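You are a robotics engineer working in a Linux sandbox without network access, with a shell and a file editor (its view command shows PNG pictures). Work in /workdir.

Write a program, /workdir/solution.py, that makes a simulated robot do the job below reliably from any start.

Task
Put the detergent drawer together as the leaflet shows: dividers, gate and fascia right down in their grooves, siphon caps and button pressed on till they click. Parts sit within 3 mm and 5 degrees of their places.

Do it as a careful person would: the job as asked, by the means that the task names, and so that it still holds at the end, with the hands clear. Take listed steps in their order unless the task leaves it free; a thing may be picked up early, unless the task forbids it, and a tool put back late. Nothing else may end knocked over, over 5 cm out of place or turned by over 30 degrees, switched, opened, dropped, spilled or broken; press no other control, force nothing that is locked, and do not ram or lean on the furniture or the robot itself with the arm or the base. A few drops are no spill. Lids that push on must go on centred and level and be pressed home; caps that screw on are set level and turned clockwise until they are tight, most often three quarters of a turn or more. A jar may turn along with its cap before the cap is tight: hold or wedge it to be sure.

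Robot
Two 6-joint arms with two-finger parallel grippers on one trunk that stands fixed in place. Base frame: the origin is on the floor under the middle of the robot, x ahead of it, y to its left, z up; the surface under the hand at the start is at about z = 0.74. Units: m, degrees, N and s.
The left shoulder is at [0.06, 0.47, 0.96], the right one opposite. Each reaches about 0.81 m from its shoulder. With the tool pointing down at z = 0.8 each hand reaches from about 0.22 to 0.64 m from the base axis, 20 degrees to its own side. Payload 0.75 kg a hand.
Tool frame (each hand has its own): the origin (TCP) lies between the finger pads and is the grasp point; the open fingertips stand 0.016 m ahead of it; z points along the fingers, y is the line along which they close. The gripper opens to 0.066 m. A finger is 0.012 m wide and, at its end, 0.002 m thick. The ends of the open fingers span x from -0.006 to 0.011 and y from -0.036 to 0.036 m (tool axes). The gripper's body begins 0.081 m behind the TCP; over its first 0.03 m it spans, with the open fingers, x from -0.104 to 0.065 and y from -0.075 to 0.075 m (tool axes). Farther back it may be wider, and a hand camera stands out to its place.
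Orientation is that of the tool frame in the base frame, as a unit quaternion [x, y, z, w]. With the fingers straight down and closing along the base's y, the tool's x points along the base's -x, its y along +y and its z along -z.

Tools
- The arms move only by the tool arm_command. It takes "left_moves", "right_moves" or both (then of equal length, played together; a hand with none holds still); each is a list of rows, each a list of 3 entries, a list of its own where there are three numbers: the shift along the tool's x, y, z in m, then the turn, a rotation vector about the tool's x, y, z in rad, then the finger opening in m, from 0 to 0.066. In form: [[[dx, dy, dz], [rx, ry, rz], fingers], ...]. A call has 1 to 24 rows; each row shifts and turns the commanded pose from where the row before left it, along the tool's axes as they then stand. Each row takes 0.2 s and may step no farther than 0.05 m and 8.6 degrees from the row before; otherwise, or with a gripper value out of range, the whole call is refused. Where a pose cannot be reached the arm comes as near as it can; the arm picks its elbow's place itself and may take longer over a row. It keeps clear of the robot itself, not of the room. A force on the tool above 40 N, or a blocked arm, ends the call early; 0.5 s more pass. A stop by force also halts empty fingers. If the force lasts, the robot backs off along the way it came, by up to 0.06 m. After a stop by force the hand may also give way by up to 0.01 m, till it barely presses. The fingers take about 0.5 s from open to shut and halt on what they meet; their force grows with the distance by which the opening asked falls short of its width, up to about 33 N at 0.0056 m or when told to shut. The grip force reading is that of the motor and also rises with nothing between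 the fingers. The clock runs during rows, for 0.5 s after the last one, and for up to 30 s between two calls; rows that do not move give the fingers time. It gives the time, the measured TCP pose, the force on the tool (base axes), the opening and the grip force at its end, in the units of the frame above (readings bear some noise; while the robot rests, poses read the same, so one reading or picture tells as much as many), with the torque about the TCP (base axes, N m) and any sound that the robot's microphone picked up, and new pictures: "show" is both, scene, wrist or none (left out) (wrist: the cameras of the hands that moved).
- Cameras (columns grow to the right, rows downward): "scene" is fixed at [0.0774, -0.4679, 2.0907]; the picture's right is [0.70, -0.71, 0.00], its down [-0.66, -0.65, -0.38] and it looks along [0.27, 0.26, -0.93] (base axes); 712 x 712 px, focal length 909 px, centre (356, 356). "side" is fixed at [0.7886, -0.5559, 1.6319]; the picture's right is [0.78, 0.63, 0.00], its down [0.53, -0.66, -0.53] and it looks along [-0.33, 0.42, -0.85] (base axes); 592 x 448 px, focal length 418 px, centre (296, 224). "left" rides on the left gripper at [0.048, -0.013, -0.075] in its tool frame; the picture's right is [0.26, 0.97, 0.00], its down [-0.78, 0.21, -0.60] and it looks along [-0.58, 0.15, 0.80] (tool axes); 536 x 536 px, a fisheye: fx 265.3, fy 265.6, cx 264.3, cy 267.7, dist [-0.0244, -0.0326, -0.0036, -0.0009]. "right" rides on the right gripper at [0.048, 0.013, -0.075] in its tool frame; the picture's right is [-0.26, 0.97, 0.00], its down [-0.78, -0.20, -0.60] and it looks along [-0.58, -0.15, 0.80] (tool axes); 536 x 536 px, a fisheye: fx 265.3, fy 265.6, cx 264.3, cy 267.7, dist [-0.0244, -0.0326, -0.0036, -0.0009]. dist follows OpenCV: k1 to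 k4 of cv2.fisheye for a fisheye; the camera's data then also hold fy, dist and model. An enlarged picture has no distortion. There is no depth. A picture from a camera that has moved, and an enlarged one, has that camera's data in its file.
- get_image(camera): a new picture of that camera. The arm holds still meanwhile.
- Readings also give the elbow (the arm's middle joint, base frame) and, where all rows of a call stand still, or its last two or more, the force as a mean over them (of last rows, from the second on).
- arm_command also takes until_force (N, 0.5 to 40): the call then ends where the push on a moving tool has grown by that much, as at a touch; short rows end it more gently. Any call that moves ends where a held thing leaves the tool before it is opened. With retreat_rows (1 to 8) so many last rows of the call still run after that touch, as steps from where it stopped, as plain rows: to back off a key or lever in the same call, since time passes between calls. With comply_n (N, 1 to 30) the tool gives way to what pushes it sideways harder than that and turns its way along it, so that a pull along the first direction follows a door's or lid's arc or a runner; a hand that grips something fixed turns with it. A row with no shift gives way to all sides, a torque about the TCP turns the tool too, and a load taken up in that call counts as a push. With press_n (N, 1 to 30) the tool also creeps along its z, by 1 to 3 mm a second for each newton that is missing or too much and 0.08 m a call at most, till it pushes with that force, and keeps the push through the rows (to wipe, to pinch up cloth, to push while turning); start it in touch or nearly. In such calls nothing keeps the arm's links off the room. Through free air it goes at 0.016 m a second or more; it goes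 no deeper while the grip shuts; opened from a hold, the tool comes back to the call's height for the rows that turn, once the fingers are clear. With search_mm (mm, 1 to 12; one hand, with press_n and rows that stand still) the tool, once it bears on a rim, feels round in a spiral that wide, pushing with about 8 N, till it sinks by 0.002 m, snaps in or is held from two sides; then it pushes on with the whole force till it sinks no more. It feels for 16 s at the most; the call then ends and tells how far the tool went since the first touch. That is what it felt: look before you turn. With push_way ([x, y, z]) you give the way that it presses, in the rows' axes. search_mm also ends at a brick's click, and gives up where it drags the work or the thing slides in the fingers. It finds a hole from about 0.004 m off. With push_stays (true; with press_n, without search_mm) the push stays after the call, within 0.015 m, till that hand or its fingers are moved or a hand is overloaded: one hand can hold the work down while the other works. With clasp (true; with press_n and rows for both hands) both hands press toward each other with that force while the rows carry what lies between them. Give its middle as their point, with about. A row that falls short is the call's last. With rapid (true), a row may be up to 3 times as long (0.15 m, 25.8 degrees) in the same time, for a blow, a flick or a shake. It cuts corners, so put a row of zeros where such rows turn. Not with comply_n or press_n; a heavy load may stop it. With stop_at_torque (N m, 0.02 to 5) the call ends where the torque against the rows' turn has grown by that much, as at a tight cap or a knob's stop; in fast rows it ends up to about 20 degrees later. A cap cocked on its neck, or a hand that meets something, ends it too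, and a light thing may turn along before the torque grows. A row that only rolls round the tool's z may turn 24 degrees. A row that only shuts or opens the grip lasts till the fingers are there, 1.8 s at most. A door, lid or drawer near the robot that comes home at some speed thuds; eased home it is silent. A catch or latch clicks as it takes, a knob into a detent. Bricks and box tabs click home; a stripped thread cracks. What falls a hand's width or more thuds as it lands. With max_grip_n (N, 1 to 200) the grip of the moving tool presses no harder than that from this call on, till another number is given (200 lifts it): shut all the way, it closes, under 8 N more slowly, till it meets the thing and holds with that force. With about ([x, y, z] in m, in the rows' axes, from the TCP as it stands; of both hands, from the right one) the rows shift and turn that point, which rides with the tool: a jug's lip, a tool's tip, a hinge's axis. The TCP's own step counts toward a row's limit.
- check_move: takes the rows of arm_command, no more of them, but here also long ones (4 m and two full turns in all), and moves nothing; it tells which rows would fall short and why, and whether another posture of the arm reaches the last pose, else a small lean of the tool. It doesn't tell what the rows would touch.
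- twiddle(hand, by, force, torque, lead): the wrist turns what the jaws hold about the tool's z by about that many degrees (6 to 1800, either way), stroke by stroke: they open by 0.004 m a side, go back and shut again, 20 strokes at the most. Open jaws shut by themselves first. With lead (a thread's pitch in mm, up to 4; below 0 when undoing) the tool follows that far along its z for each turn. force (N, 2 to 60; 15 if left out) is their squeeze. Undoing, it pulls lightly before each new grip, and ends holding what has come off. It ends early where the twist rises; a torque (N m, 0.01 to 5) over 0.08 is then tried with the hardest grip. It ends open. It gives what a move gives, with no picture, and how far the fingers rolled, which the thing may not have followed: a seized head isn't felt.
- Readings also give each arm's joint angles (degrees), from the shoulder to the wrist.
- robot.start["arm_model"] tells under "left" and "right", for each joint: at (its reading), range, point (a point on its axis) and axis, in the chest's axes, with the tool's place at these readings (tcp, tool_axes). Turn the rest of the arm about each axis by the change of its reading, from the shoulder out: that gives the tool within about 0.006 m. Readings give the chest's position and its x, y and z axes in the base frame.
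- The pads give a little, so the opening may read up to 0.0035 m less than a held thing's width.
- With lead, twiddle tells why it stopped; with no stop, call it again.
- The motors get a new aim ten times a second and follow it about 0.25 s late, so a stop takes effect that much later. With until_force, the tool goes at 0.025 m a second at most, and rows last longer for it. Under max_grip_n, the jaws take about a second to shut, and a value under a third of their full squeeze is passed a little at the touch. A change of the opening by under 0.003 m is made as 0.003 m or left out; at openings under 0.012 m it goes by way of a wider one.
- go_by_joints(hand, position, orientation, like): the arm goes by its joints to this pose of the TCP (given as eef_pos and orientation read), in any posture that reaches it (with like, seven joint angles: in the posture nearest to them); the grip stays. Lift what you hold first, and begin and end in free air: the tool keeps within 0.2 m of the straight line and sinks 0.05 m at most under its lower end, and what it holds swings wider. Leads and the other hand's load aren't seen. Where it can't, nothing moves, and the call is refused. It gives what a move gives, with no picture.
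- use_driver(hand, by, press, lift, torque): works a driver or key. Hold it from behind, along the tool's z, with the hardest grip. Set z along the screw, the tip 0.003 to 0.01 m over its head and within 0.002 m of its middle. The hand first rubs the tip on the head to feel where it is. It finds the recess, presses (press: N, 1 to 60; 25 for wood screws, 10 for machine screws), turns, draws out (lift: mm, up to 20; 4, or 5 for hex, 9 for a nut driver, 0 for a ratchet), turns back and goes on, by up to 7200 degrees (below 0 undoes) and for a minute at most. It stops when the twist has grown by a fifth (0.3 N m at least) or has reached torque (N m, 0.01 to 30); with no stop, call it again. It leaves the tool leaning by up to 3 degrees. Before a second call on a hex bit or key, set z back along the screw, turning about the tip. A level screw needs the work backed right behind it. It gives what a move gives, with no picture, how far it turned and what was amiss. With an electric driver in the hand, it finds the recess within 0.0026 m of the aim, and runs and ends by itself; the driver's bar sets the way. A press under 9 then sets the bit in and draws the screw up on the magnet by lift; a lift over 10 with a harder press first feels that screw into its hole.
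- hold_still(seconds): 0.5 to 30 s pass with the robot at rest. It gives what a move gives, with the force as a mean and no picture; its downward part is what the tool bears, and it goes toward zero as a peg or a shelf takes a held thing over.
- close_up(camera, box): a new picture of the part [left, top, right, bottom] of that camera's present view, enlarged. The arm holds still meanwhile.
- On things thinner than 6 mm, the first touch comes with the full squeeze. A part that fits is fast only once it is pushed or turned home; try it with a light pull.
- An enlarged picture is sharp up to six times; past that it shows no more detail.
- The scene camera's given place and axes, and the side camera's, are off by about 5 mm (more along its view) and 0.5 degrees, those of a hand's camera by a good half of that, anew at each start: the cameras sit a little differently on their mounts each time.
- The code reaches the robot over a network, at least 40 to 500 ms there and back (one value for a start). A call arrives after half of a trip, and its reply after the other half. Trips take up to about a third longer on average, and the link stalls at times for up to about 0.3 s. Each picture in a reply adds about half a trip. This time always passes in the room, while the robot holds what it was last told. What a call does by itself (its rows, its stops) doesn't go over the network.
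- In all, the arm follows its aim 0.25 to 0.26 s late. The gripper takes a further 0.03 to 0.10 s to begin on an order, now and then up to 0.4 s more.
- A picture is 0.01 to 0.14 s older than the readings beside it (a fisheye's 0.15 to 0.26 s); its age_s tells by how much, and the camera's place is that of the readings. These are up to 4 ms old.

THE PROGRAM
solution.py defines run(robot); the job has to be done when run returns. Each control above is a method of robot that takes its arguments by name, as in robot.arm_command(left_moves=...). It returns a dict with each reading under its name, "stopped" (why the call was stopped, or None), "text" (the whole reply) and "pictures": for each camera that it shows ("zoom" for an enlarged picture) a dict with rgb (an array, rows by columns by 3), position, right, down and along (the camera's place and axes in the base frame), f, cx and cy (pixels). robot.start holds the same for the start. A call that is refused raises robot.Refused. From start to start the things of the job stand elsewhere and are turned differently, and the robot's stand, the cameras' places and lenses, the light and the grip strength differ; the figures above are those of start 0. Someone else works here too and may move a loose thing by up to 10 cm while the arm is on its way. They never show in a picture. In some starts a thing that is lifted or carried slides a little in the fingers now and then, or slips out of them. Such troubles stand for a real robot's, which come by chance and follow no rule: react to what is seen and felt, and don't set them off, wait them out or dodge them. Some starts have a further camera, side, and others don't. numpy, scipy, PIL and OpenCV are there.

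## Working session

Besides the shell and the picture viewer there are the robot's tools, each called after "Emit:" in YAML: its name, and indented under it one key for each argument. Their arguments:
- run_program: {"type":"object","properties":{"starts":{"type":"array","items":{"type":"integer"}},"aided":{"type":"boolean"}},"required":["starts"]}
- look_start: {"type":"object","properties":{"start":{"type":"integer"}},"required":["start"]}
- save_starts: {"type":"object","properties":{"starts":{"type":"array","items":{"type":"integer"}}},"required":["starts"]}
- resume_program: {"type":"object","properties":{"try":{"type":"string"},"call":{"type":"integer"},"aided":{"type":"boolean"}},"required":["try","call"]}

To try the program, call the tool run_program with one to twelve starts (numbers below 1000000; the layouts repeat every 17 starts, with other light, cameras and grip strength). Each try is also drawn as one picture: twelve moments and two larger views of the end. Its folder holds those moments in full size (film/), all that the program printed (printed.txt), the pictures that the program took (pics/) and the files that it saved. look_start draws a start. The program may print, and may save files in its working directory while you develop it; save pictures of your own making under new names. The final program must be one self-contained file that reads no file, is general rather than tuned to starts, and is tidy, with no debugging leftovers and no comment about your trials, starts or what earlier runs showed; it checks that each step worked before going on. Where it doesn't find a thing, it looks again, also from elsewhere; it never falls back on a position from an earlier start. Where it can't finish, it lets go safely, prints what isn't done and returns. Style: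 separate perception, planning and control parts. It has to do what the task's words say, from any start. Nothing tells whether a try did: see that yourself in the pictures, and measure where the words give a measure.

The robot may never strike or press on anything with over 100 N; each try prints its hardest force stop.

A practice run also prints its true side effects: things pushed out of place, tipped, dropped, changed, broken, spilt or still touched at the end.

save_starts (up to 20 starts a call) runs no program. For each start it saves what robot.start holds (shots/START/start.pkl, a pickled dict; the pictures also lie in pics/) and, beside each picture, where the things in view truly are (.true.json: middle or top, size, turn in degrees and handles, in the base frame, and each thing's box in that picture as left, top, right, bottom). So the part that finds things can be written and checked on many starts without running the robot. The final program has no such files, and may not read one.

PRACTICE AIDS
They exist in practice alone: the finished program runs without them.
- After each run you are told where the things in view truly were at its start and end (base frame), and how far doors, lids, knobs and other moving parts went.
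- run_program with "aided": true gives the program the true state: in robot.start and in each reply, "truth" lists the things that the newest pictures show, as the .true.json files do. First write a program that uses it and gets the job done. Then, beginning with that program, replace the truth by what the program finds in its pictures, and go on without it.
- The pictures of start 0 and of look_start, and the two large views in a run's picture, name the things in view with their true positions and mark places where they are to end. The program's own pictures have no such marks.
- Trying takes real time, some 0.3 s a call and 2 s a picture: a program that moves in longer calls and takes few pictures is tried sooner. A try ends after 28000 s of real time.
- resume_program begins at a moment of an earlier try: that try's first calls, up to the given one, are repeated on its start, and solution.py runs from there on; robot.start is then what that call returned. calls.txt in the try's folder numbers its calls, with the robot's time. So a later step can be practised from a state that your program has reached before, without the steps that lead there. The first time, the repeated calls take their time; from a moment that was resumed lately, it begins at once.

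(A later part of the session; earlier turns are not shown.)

View /workdir/view/a.png

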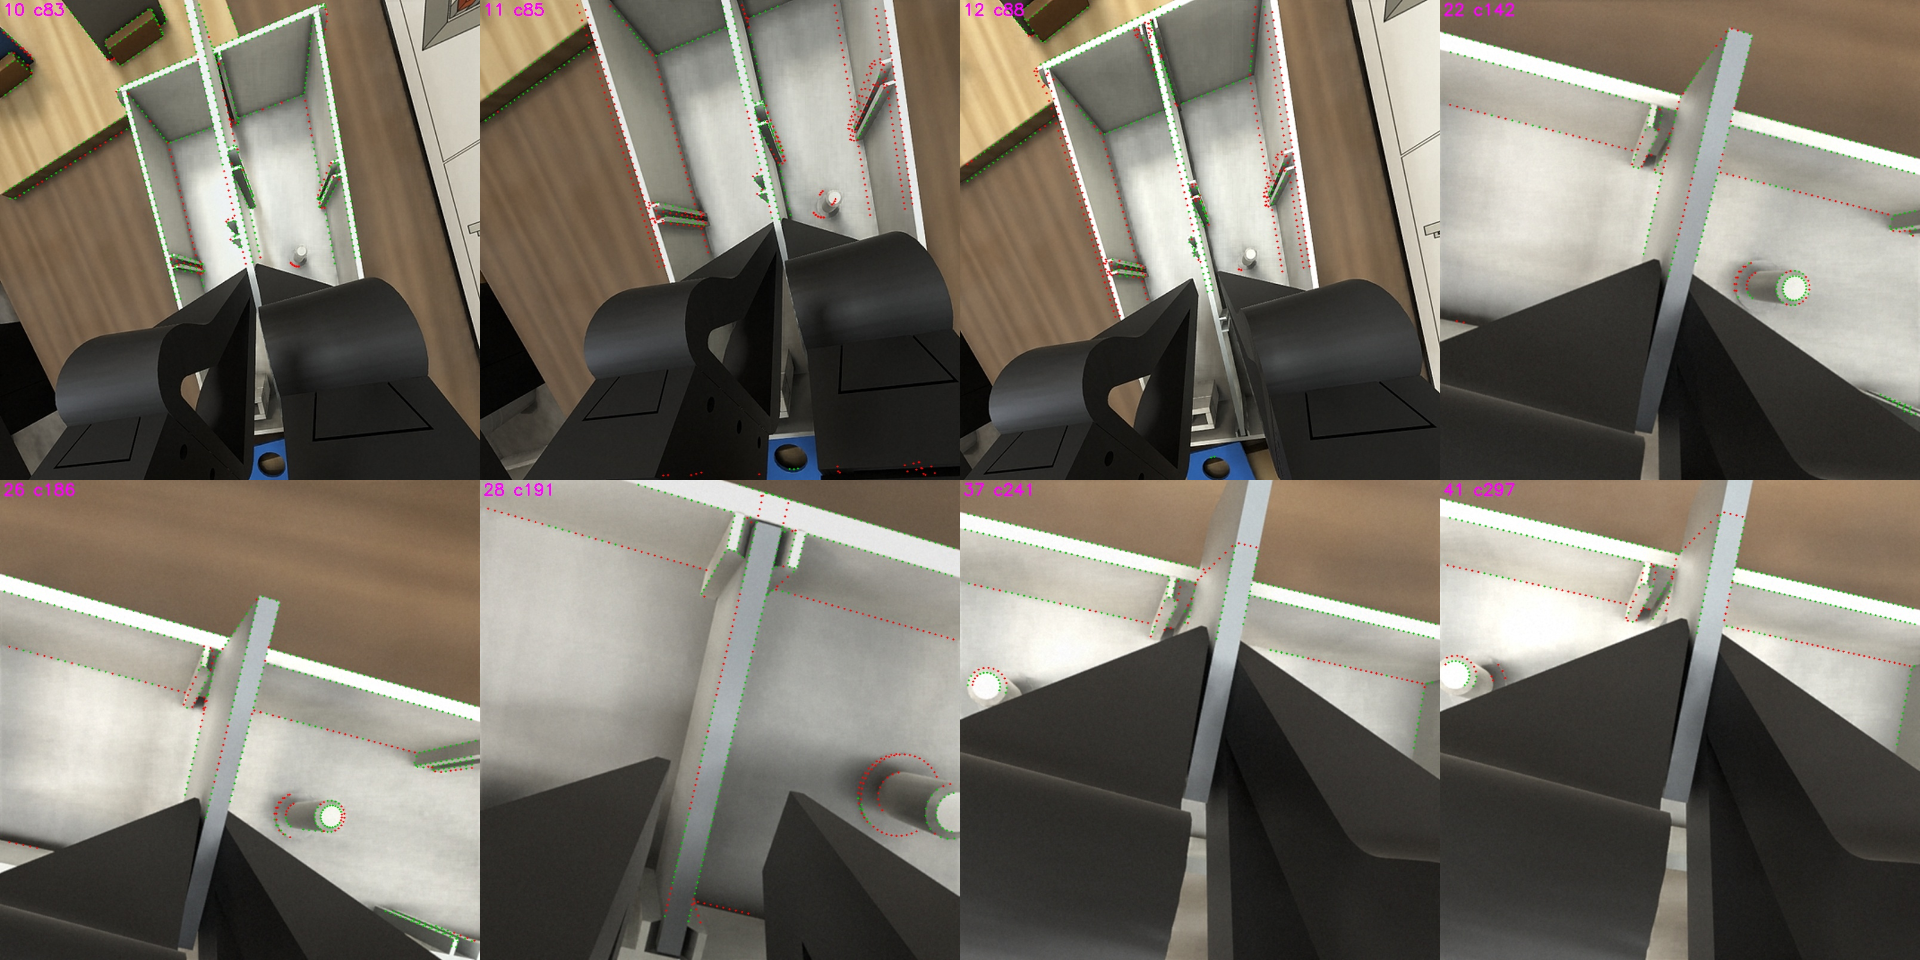

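```bash
cd /workdir && wc -l src/* && cat tools/mk.sh && cat exp/e17.py
```

```text
   10 src/00_head.py
   48 src/05_dev.py
  135 src/10_geometry.py
   66 src/20_kinematics.py
  165 src/25_shapes.py
   85 src/27_gripper.py
  369 src/30_edges.py
   57 src/35_calibration.py
  107 src/40_cameras.py
  291 src/45_survey.py
  112 src/47_world.py
  162 src/50_planning.py
  130 src/60_arm.py
  123 src/70_job.py
 1860 total
#!/bin/bash
# dev build: src + experiment
cd /workdir; for f in src/*.py $1; do cat $f; echo; echo; done > solution.py; python3 -c "import ast;ast.parse(open('solution.py').read())"
def run(robot):
    robot=Log(robot);J=Job(robot);W=J.world
    for a in J.arms: a.anchor();J.find_mount(a);J.park(a)
    W.survey([s.name for s in J.steps])
    checkpoint(J,'surveyed')
    for st in J.steps[:5]:
        plan=J.approach(st);J.take(plan);J.insert(st,plan)
        plan.thing.frame.T=plan.goal.copy() if not st.clicks else plan.thing.frame.T
```

```bash
cd /workdir && cat src/00_head.py src/05_dev.py src/10_geometry.py src/20_kinematics.py src/25_shapes.py src/27_gripper.py
```

```text
"""Puts the detergent drawer together as its leaflet shows."""

import itertools

import cv2
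import numpy as np
from numpy.linalg import norm
from scipy import ndimage, stats
from scipy.spatial import ConvexHull
from scipy.spatial.transform import Rotation
import pickle as _pickle, time as _time  #DEV
np.set_printoptions(precision=2, suppress=True, linewidth=200)  #DEV
_dev = dict(n=0, calls=0, f=None, on=False, t=0)  #DEV
def note(*words):  #DEV
    if _dev['on']:  #DEV
        _dev['f'] = _dev['f'] or open('notes.txt', 'w')  #DEV
        print('[%d %ds]' % (_dev['calls'], _dev['t']), *words, file=_dev['f'], flush=True)  #DEV
def show(view, outcome, arm, seen):  #DEV
    if not _dev['on']: return  #DEV
    _dev['n'] += 1; k = 1.5 if view.size[0] < 800 else 1  #DEV
    im = cv2.resize(np.clip(view.rgb[:, :, ::-1], 0, 255).astype(np.uint8), None, fx=k, fy=k, interpolation=cv2.INTER_CUBIC)  #DEV
    for g in outcome.groups:  #DEV
        for p, q in zip(view.project(apply(g.body.frame.world(), g.points)), g.support(1.2 * g.pitch)):  #DEV
            cv2.circle(im, tuple(int(v) for v in ((p + 0.5) * k - 0.5) * 16), 18, (0, 200, 0) if q > 0.4 else (0, 0, 255), -1, cv2.LINE_AA, 4)  #DEV
    cv2.putText(im, '%d c%d' % (_dev['n'], _dev['calls']), (5, 25), 0, 0.9, (255, 0, 255), 2)  #DEV
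    cv2.imwrite('look%03d.jpg' % _dev['n'], im)  #DEV
    _pickle.dump(dict(call=_dev['calls'], things=[(t.name, t.pose(), t.held, t.seated) for t in seen], camera=view.frame.world(), tool=arm and arm.tool(), width=arm and arm.width, f=view.f, centre=view.centre), open('look%03d.pkl' % _dev['n'], 'wb'))  #DEV
    note('look', _dev['n'], arm and difference(arm.frame.expected, arm.frame.T) / MM_DEG, ' '.join('%s:%.2f' % (t.name[:5], t.score) for t in seen if outcome.amount(t) > 8))  #DEV
class Log:  #DEV
    def __init__(s, robot):  #DEV
        s.r = robot; s.start = robot.start; s.Refused = robot.Refused; s.f = open('log.pkl', 'wb'); _dev['on'] = True  #DEV
        s.dump('start', {}, robot.start)  #DEV
    def dump(s, name, kw, r):  #DEV
        d = dict(r); d['pictures'] = {k: {a: b for a, b in v.items() if a != 'rgb'} for k, v in r.get('pictures', {}).items()}  #DEV
        _pickle.dump((name, kw, d, _time.time()), s.f); s.f.flush(); _dev['t'] = r.get('time', _dev['t'])  #DEV
    def __getattr__(s, name):  #DEV
        def f(**kw):  #DEV
            r = getattr(s.r, name)(**kw); _dev['calls'] += 1; s.dump(name, kw, r)  #DEV
            return r  #DEV
        return f  #DEV
def checkpoint(job, label='', **extra):  #DEV
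    if not _dev['on']: return  #DEV
    class P(_pickle.Pickler):  #DEV
        def persistent_id(s, o):  #DEV
            if isinstance(o, Log): return ('robot', 0)  #DEV
            if isinstance(o, type) and globals().get(o.__name__) is o and o.__module__ == Log.__module__: return ('class', o.__name__)  #DEV
            if isinstance(o, Kind): return ('kind', [k for k, v in KINDS.items() if v is o][0])  #DEV
            if isinstance(o, list):  #DEV
                for k, v in KINDS.items():  #DEV
                    if v.solids is o: return ('solids', k)  #DEV
    with open('state%03d.pkl' % _dev['calls'], 'wb') as f: P(f, 2).dump((job, extra, _dev['calls'], _dev['n']))  #DEV
    note('checkpoint', label)  #DEV
def restore(robot, path):  #DEV
    class U(_pickle.Unpickler):  #DEV
        def persistent_load(s, p):  #DEV
            return robot if p[0] == 'robot' else globals()[p[1]] if p[0] == 'class' else KINDS[p[1]] if p[0] == 'kind' else KINDS[p[1]].solids  #DEV
    job, extra, _dev['calls'], _dev['n'] = U(open(path, 'rb')).load()  #DEV
    return job, extra  #DEV
# ======================================================================================
# Geometry
# ======================================================================================

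MM = 1e-3
MM_DEG = np.repeat([MM, np.radians(1)], 3)
X, Y, Z = np.eye(3)


def pose(position=(0, 0, 0), rotation=np.eye(3)):
    T = np.eye(4)
    T[:3, :3], T[:3, 3] = rotation, position
    return T


def inverse(T):
    return pose(-T[:3, :3].T @ T[:3, 3], T[:3, :3].T)


def exp_rot(vector):
    return cv2.Rodrigues(np.asarray(vector, float))[0]


def log_rot(R):
    return Rotation.from_matrix(R).as_rotvec()


def rot(axis, degrees):
    return exp_rot(np.asarray(axis, float) * np.radians(degrees))


def apply(T, points):
    return np.asarray(points, float) @ T[:3, :3].T + T[:3, 3]


def shifted(T, shift):
    return pose(T[:3, 3] + shift, T[:3, :3])


def turned(T, R, about):
    """T turned by R about a point, both given in the frame that T is given in."""
    return pose(about + R @ (T[:3, 3] - about), R @ T[:3, :3])


def nudged(T, step):
    """T moved by a shift and a rotation vector along its own axes."""
    return T @ pose(step[:3], exp_rot(step[3:]))


def difference(A, B):
    """The step that nudges A onto B."""
    D = inverse(A) @ B
    return np.r_[D[:3, 3], log_rot(D[:3, :3])]


def gap(A, B):
    """Distance (m) and angle (degrees) between two poses."""
    step = difference(A, B)
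    return norm(step[:3]), np.degrees(norm(step[3:]))


def between(A, B, share):
    return nudged(A, share * difference(A, B))


def unit(v):
    return v / (norm(v, axis=-1, keepdims=True) + 1e-12)


def ramp(value, low, high):
    return np.clip((value - low) / (high - low), 0, 1)


def wrap(degrees):
    return (degrees + 180.0) % 360.0 - 180.0


def heading(v):
    return np.degrees(np.arctan2(v[1], v[0]))


def flat_pose(x, y, z, yaw):
    return pose((x, y, z), rot(Z, yaw))


class Solid:
    """A convex piece of a shape, given by its corners in millimetres."""

    def __init__(self, corners, tone):
        self.corners = np.asarray(corners, float) * MM
        self.tone = tone
        hull = ConvexHull(self.corners / MM)
        planes, face_of = [], []
        for equation in hull.equations:
            same = [i for i, p in enumerate(planes) if np.abs(p - equation).max() < 1e-5]
            face_of.append(same[0] if same else len(planes))
            if not same:
                planes.append(equation)
        self.normals = np.array(planes)[:, :3]
        self.offsets = -np.array(planes)[:, 3] * MM
        edges = {}
        for a, (simplex, neighbours) in enumerate(zip(hull.simplices, hull.neighbors)):
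            for k, b in enumerate(neighbours):
                if face_of[a] < face_of[b]:
                    edges[tuple(sorted(np.delete(simplex, k)))] = (face_of[a], face_of[b])
        self.edges = np.array(list(edges))
        self.edge_faces = np.array(list(edges.values()))
        self.centre = (self.corners.min(0) + self.corners.max(0)) / 2
        self.radius = norm(self.corners - self.centre, axis=1).max()

    def cast(self, origin, rays):
        """Distance along each ray to this solid (inf for a miss) and the face that is hit."""
        slopes = rays @ self.normals.T
        room = self.offsets - self.normals @ origin
        slopes[np.abs(slopes) < 1e-12] = 1e-12
        t = room / slopes
        entering = np.where(slopes < 0, t, -np.inf)
        face = entering.argmax(1)
        near = entering[np.arange(len(rays)), face]
        far = np.where(slopes > 0, t, np.inf).min(1)
        return np.where((near < far) & (near > 0), near, np.inf), face

    def distance(self, points):
        """A lower bound of the distance from each point, negative inside."""
        return (points @ self.normals.T - self.offsets).max(1)


def box(xs, ys, zs):
    return [(x, y, z) for x in xs for y in ys for z in zs]


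def lathe(profile, x=0.0, y=0.0, sides=24):
    """Corners of a body of revolution about z from (radius, z) pairs."""
    angles = np.linspace(0, 2 * np.pi, sides, endpoint=False)
    return [(x + r * np.cos(a), y + r * np.sin(a), z) for r, z in profile for a in angles]
# ======================================================================================
# The arm's joints
# ======================================================================================

class Kinematics:
    """One arm: turn, shoulder, elbow, forearm roll, wrist and tool roll, in radians."""

    def __init__(self, model, chest):
        points = np.array(model["point"]) + chest
        self.shoulder = points[1]
        upper = points[3] - points[1]
        self.upper, self.fore = norm(upper), norm(points[5] - points[3])
        self.hand = norm(np.array(model["tcp"]) + chest - points[5])
        outward = np.cross(model["axis"][1], Z)
        self.bend = np.arctan2(upper @ outward, upper[2]) - np.radians(model["at"][1])
        self.limits = np.radians(np.delete(model["range"], 2, axis=0))
        sense = np.sign(model["axis"][0][2])
        self.sense = np.array([sense, 1, 1, sense, 1, sense])

    def from_reading(self, angles):
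        return np.radians(np.delete(angles, 2)) * self.sense

    def links(self, q):
        """The tool's pose, and a point and the direction of each joint's axis."""
        base = exp_rot(Z * q[0])
        elbow = self.shoulder + self.upper * (base @ exp_rot(Y * (q[1] + self.bend)))[:, 2]
        forearm = base @ exp_rot(Y * (q[1] + q[2]))
        wrist = elbow + self.fore * forearm[:, 2]
        rolled = forearm @ exp_rot(Z * q[3])
        R = rolled @ exp_rot(Y * q[4]) @ exp_rot(Z * q[5])
        points = np.array([self.shoulder, self.shoulder, elbow, wrist, wrist, wrist])
        axes = np.array([Z, base[:, 1], base[:, 1], forearm[:, 2], rolled[:, 1], R[:, 2]])
        return pose(wrist + self.hand * R[:, 2], R), points, axes

    def forward(self, q):
        return self.links(q)[0]

    def jacobian(self, q):
        """Nudge of the tool for a turn of each joint."""
        T, points, axes = self.links(q)
        return np.c_[np.cross(axes, T[:3, 3] - points) @ T[:3, :3], axes @ T[:3, :3]].T

    def solve(self, T):
        """Joint angles for poses (..., 4, 4); out of reach the arm is stretched toward them."""
        R = T[..., :3, :3]
        wrist = T[..., :3, 3] - self.hand * R[..., 2] - self.shoulder
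        turn = np.arctan2(wrist[..., 1], wrist[..., 0])
        reach = np.minimum(norm(wrist, axis=-1), self.upper + self.fore - 0.002)
        slant = np.arctan2(np.hypot(wrist[..., 0], wrist[..., 1]), wrist[..., 2])
        spare = (self.upper ** 2 - self.fore ** 2) / reach
        upper = slant - np.arccos(np.clip((reach + spare) / (2 * self.upper), -1, 1))
        fore = slant + np.arccos(np.clip((reach - spare) / (2 * self.fore), -1, 1))
        c, s, cf, sf = np.cos(turn), np.sin(turn), np.cos(fore), np.sin(fore)
        forearm = np.stack([np.stack([c * cf, s * cf, -sf], -1), np.stack([-s, c, 0 * c], -1),
                            np.stack([c * sf, s * sf, cf], -1)], -2)
        W = forearm @ R
        return np.stack([turn, upper - self.bend, fore - upper + self.bend,
                         np.arctan2(W[..., 1, 2], W[..., 0, 2]), np.arccos(np.clip(W[..., 2, 2], -1, 1)),
                         np.arctan2(W[..., 2, 1], -W[..., 2, 0])], -1)

    def slack(self, q):
        """Degrees to the nearest joint limit, stretched elbow or straight wrist."""
        room = np.minimum(q - self.limits[:, 0], self.limits[:, 1] - q)
        elbow = (q[..., 2] - self.bend - np.radians(10)) / 2
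        wrist = q[..., 4] - np.radians(14)
        return np.degrees(np.minimum(np.minimum(room.min(-1), elbow), wrist))
# ======================================================================================
# The things of the job (millimetres, origin under the middle of each)
# ======================================================================================

TABLE = 0.74
BOARD = 9 * MM


def solids(tone, *pieces):
    return [Solid(corners, tone) for corners in pieces]


def groove(place, foot, top):
    """Two ribs with a flared mouth; place maps (across, out from the wall, z) to the thing."""
    levels = [(foot, 1.75), (top - 3, 1.75), (top, 3.1)]
    return [[place(side * across, out, z) for z, inner in levels for across in (inner, 4.3) for out in (0, 4)]
            for side in (-1, 1)]


def drawer_shape():
    pieces = [box((-115, 115), (-58, 58), (0, 4))]
    for s in (-1, 1):
        pieces += [box((-115, 115), (55 * s, 58 * s), (4, 48)), box((112 * s, 115 * s), (-55, 55), (4, 48)),
                   box((-115, -112), (58 * s, 63 * s), (0, 44)) + box((-114.2, -112.8), (58 * s, 61 * s), (48,)),
                   box((99 + 4.25 * s, 99 + 8 * s), (-38, -18), (4, 44)),
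                   box((94.75, 103.25), (-28 + 6.3 * s, -28 + 10 * s), (4, 44))]
        pieces += groove(lambda across, out, z: (s * (112 - out), across, z), 4, 48)
    for x, s in GROOVES:
        pieces += groove(lambda across, out, z: (x + across, s * (55 - out), z), 4, 48)
    for x in POSTS:
        pieces += [lathe([(4, 6), (4, 32.8), (2.8, 34)], x, 28), lathe([(7, 4), (7, 6)], x, 28)]
    return solids("white", *pieces)


def long_divider_shape():
    pieces = [box((-111.5, 111.5), (-1.5, 1.5), (0, 44))]
    for x, s in GROOVES:
        pieces += groove(lambda across, out, z: (x + across, s * (1.5 + out), z), 0, 44)
    return solids("white", *pieces)


def fascia_shape():
    """The slab with its finger recess lies at x < 0, the channels for the drawer at x > 0."""
    arc = np.linspace(0, np.pi / 2, 5)

    def rounded(ends, xs):
        return [(x, s * (69 + 6 * np.cos(a)), 35 + t * (29 + 6 * np.sin(a)))
                for x in xs for s in ends for t in (-1, 1) for a in arc]

    front = (-12, -4)
    pieces = [rounded((-1, 1), (-4, 0)), box(front, (-42, 42), (0, 14)), box(front, (-42, 42), (36, 70)),
              box((0, 2.8), (-50, 50), (48, 51))]
    for s in (-1, 1):
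        pieces += [rounded((s,), front) + box(front, (42 * s,), (0, 70)),
                   box((0, 7), (63.3 * s, 67 * s), (0, 47)), box((3.5, 7), (58.4 * s, 63.3 * s), (0, 47))]
    return solids("white", *pieces)


def cover_shape():
    return (solids("blue", box((-75, 75), (-29, 29), (6, 9)), box((-20, 20), (-2.8, 2.8), (9, 21)))
            + solids("hole", *(lathe([(12, 8.5), (12, 9.05)], x) for x in (-55, 55))))


def button_shape():
    head = [(s * (6.1 + r * np.cos(a)), t * (9.1 + r * np.sin(a)), z) for s in (-1, 1) for t in (-1, 1)
            for a in (0, np.pi / 4, np.pi / 2) for r, z in ((0.6, 12), (1.9, 13.3), (1.9, 24.7), (0.6, 26))]
    return solids("orange", head, box((-4, 4), (-6, 6), (2, 12)) + box((-2.8, 2.8), (-4.8, 4.8), (0,)))


def divider_board_shape():
    rails = [box((x + 1.9 * s, x + 7.9 * s), (y - 20, y + 20), (9, 20)) for x, y in RAILS for s in (-1, 1)]
    rails += [box(xs, (-30, 30), (9, 20)) for xs in ((-60, -51), (-82, -73))]
    return solids("wood", box((-110, 110), (-120, 120), (0, 9))) + solids("peg", *rails)


def siphon_board_shape():
    holders = [box((x - 20, x + 20), (85 + 1.9 * s, 85 + 7.9 * s), (9, 20)) for x in (-75, 75) for s in (-1, 1)]
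    holders += [lathe([(3.8, 9), (3.8, 19)], x, -70, 12) for x in (-70, 0)] + [box((55, 85), (-85, -55), (9, 22))]
    return solids("wood", box((-125, 125), (-120, 120), (0, 9))) + solids("peg", *holders)


GROOVES = ((-36, 1), (38, 1), (-10, -1))
POSTS = (1, 75)
RAILS = ((5, 50), (70, 50), (38, -60))


class Kind:
    """A shape, the ways it can rest, and the turns about z that leave it the same."""

    def __init__(self, shape, rests=(), turns=1):
        self.solids, self.tone, self.turns = shape, shape[0].tone, turns
        self.corners = np.concatenate([solid.corners for solid in shape])
        self.corners = self.corners[ConvexHull(self.corners).vertices]
        self.centre = (self.corners.min(0) + self.corners.max(0)) / 2
        self.radius = norm(self.corners - self.centre, axis=1).max()
        mixtures = np.random.default_rng(0).dirichlet(np.full(len(self.corners), 1.5 / len(self.corners)), 500)
        self.skin = np.vstack([self.corners, mixtures @ self.corners])
        self.rests = [np.eye(3)] + [rot(axis, 90) for axis in rests]
        self.twins = np.array([pose(rotation=rot(Z, 360 * k / turns)) for k in range(turns)])

    def resting(self, R, x, y, floor):
        """The pose, turned by R, with the middle over (x, y) and the lowest corner on the floor."""
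        middle = R @ self.centre
        return pose((x - middle[0], y - middle[1], floor - (self.corners @ R[2]).min()), R)


KINDS = {
    "leaflet": Kind(solids("white", box((-210, 210), (-96, -95), (0,)) + box((-210, 210), (52, 53), (265,)))),
    "drawer": Kind(drawer_shape()),
    "divider board": Kind(divider_board_shape()),
    "siphon board": Kind(siphon_board_shape()),
    "cover": Kind(cover_shape(), (), 2),
    "gate": Kind(solids("blue", box((-26.5, 26.5), (-1.5, 1.5), (0, 40)), box((-11, 11), (-1.5, 1.5), (40, 54))),
                 (X,), 2),
    "cap": Kind(solids("green", lathe([(8, 0), (8, 38.5), (6.5, 40)]))
                + solids("hole", lathe([(4.5, -0.05), (4.5, 0.5)])), (Y,), 24),
    "button": Kind(button_shape(), (Y, X), 2),
    "fascia": Kind(fascia_shape(), (Y, -Y)),
    "long divider": Kind(long_divider_shape(), (X, -X)),
    "short divider": Kind(solids("grey", box((-26.5, 26.5), (-1.5, 1.5), (0, 44))), (X,), 2),
}
FURNITURE = ("drawer", "siphon board", "divider board", "leaflet")


class Step:
    """One step of the leaflet: a part, its seat in the drawer, and its way there (drawer's axes).

    entry is how high over its seat the part meets its guide, release how high it may be let go.
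    A plate has hardly any play along its length, so it comes tilted: its low corner enters with
    room to spare, and a slanting descent takes that corner home before the other one enters.
    """

    def __init__(self, name, seat, yaw, entry, release, depth, clicks=False,
                 low=(0, 0), tilt=0.0, aside=(0, 0), slant=(0, 0), play=(0.7, 0.7)):
        self.name, self.seat, self.clicks = name, flat_pose(*np.array(seat) * MM, yaw), clicks
        self.entry, self.release, self.depth = entry * MM, release * MM, depth * MM
        self.play = np.array(play) * MM
        self.low, self.aside, self.tilt = np.r_[low, 0] * MM, np.r_[aside, 0] * MM, tilt
        self.way = unit(np.r_[slant, -1.0])
        self.thing = None

    def at_mouth(self, goal):
        """The part's pose as its low corner reaches the guide."""
        T = turned(goal, rot(unit(np.cross(Z, self.low)), self.tilt), goal[:3, 3] + self.low)
        return shifted(T, self.aside + self.entry * Z)

    def feet(self, goal):
        """The lower corners that have to enter, in the part's own frame."""
        return np.array([self.low, -self.low]) @ goal[:3, :3]


def leaflet_steps():
    def across(name, x, side):
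        return Step(name, (x, 28.25 * side, 4), 90, entry=44, release=30, depth=7.5,
                    low=(0, -26.5 * side), tilt=5, aside=(0, 2.5 * side), slant=(0, -0.8 * side), play=(0.6, 1.1))

    return [Step("long divider", (0, 0, 4), 0, entry=44, release=30, depth=9.5,
                 low=(111.5, 0), tilt=1.6, aside=(-2.3, 0), slant=(0.65, 0), play=(1.2, 0.75)),
            across("short divider", -36, 1), across("short divider", 38, 1), across("gate", -10, -1),
            Step("cap", (1, 28, 6), 0, entry=28, release=19, depth=6, clicks=True),
            Step("cap", (75, 28, 6), 0, entry=28, release=19, depth=6, clicks=True),
            Step("cover", (40, 29, 42), 0, entry=6, release=2, depth=4),
            Step("button", (99, -28, 32), 0, entry=12, release=5, depth=5, clicks=True),
            Step("fascia", (-115.25, 0, 0), 0, entry=48, release=30, depth=10,
                 low=(0, 63), tilt=3, aside=(-0.45, 1.3), slant=(0.2, -0.45), play=(0.35, 0.8))]
# ======================================================================================
# The gripper, and the ways it can hold things (millimetres)
# ======================================================================================

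WIDEST = 0.066
FINGERTIP = np.array([2.8, 0, 16]) * MM
DOWN = np.diag([-1.0, 1.0, -1.0])


def finger_corners(side, half_gap, grown=0.0):
    tip = box((-2.2 - grown, 7.9 + grown), (-grown, 1.65 + grown), (16 + grown,))
    root = box((-22.9 - grown, 20.2 + grown), (5.7 - grown, 27.5 + grown), (-44,))
    return [(x, side * (half_gap + y), z) for x, y, z in tip + root]


def finger_shapes(width):
    """What the fingers hide from the hand's camera."""
    half_gap = max(width / 2 / MM, 0.5) - 0.5
    roots = [box((-25, 27), (side * half_gap, side * (half_gap + 45)), (-65, -41)) for side in (-1, 1)]
    return solids("robot", *(finger_corners(side, half_gap, 0.7) for side in (-1, 1)), *roots)


def lattice(corners, counts):
    """Points on the skin of a warped box, whose corners come in the order that box() gives."""
    shares = np.stack(np.meshgrid(*(np.linspace(0, 1, n) for n in counts), indexing="ij"), -1).reshape(-1, 3)
    shares = shares[((shares == 0) | (shares == 1)).any(1)]
    weights = [np.where(corner, shares, 1 - shares).prod(1) for corner in itertools.product((0, 1), repeat=3)]
    return np.transpose(weights) @ np.array(corners) * MM


FINGER_POINTS = np.vstack([lattice(finger_corners(side, 0), (19, 5, 2)) for side in (-1, 1)])
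FINGER_SIDES = np.repeat([-1.0, 1.0], len(FINGER_POINTS) // 2)
HAND_POINTS = np.vstack([lattice(box((-30, 30), (-62, 62), (-70, -44)), (6, 11, 2)),
                         lattice(box((-35, 45), (-75, 75), (-95, -70)), (7, 13, 2)),
                         lattice(box((45, 66), (-28, 28), (-90, -62)), (3, 6, 3)),
                         lattice(box((-104, -35), (-24, 24), (-135, -88)), (7, 5, 4)),
                         lattice(box((-40, 40), (-40, 40), (-240, -95)), (4, 4, 7))])


def pinches(point, closing, width, inset=8, approach=-Z, tilts=np.arange(-45, 46, 7.5), penalty=0.0):
    """Grips whose pads meet at a point, so far in from the fingertips, leaning about the closing line."""
    grips = []
    for tilt, y in itertools.product(tilts, (closing, -closing)):
        z = rot(closing, tilt) @ approach
        R = np.c_[np.cross(y, z), y, z]
        grips.append((pose(np.array(point) * MM - R @ (FINGERTIP - Z * inset * MM), R), width * MM, penalty))
    return grips


ALL_ROUND = np.arange(-180, 180, 7.5)
PINCHES = {
    "drawer": [grip for s in (-1, 1) for grip in
               sum((pinches((x, 56.5 * s, 38), Y, 3) for x in (-80, -58, 14, 62)), [])
               + sum((pinches((113.5 * s, y, 38), X, 3) for y in (-28, 28)), [])],
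    "long divider": pinches((14, 0, 35), Y, 3, 9) + pinches((-56, 0, 35), Y, 3, 9, penalty=0.5)
                    + pinches((58, 0, 35), Y, 3, 9, penalty=0.5),
    "short divider": pinches((0, 0, 35), Y, 3, 9),
    "gate": pinches((0, 0, 42), Y, 3, 9),
    "cap": pinches((0, 0, 29), Y, 16, 5, tilts=np.arange(-90, 91, 7.5)),
    "cover": pinches((0, 0, 16), Y, 5.6, 4.5) + pinches((0, 0, 17), Y, 5.6, 3.5, penalty=0.3),
    "button": pinches((0, 0, 20), Y, 22, 4.5, tilts=np.arange(-90, 91, 7.5))
              + pinches((0, 0, 20), X, 16, 4.5, tilts=np.arange(-90, 91, 7.5)),
    "fascia": pinches((-6, 0, 62), X, 12, 7),
}


class Grips:
    """Tool poses in a thing's frame, the widths they hold, and how little they are liked."""

    def __init__(self, poses, widths, penalties):
        self.poses, self.widths, self.penalties = poses, widths, penalties

    def __getitem__(self, rows):
        return Grips(self.poses[rows], self.widths[rows], self.penalties[rows])

    def __len__(self):
        return len(self.widths)


def all_grips(name):
    grips = [(turn @ T, width, penalty) for turn in KINDS[name].twins for T, width, penalty in PINCHES[name]]
    return Grips(*(np.array(column) for column in zip(*grips)))


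GRIPS = {name: all_grips(name) for name in PINCHES}
```

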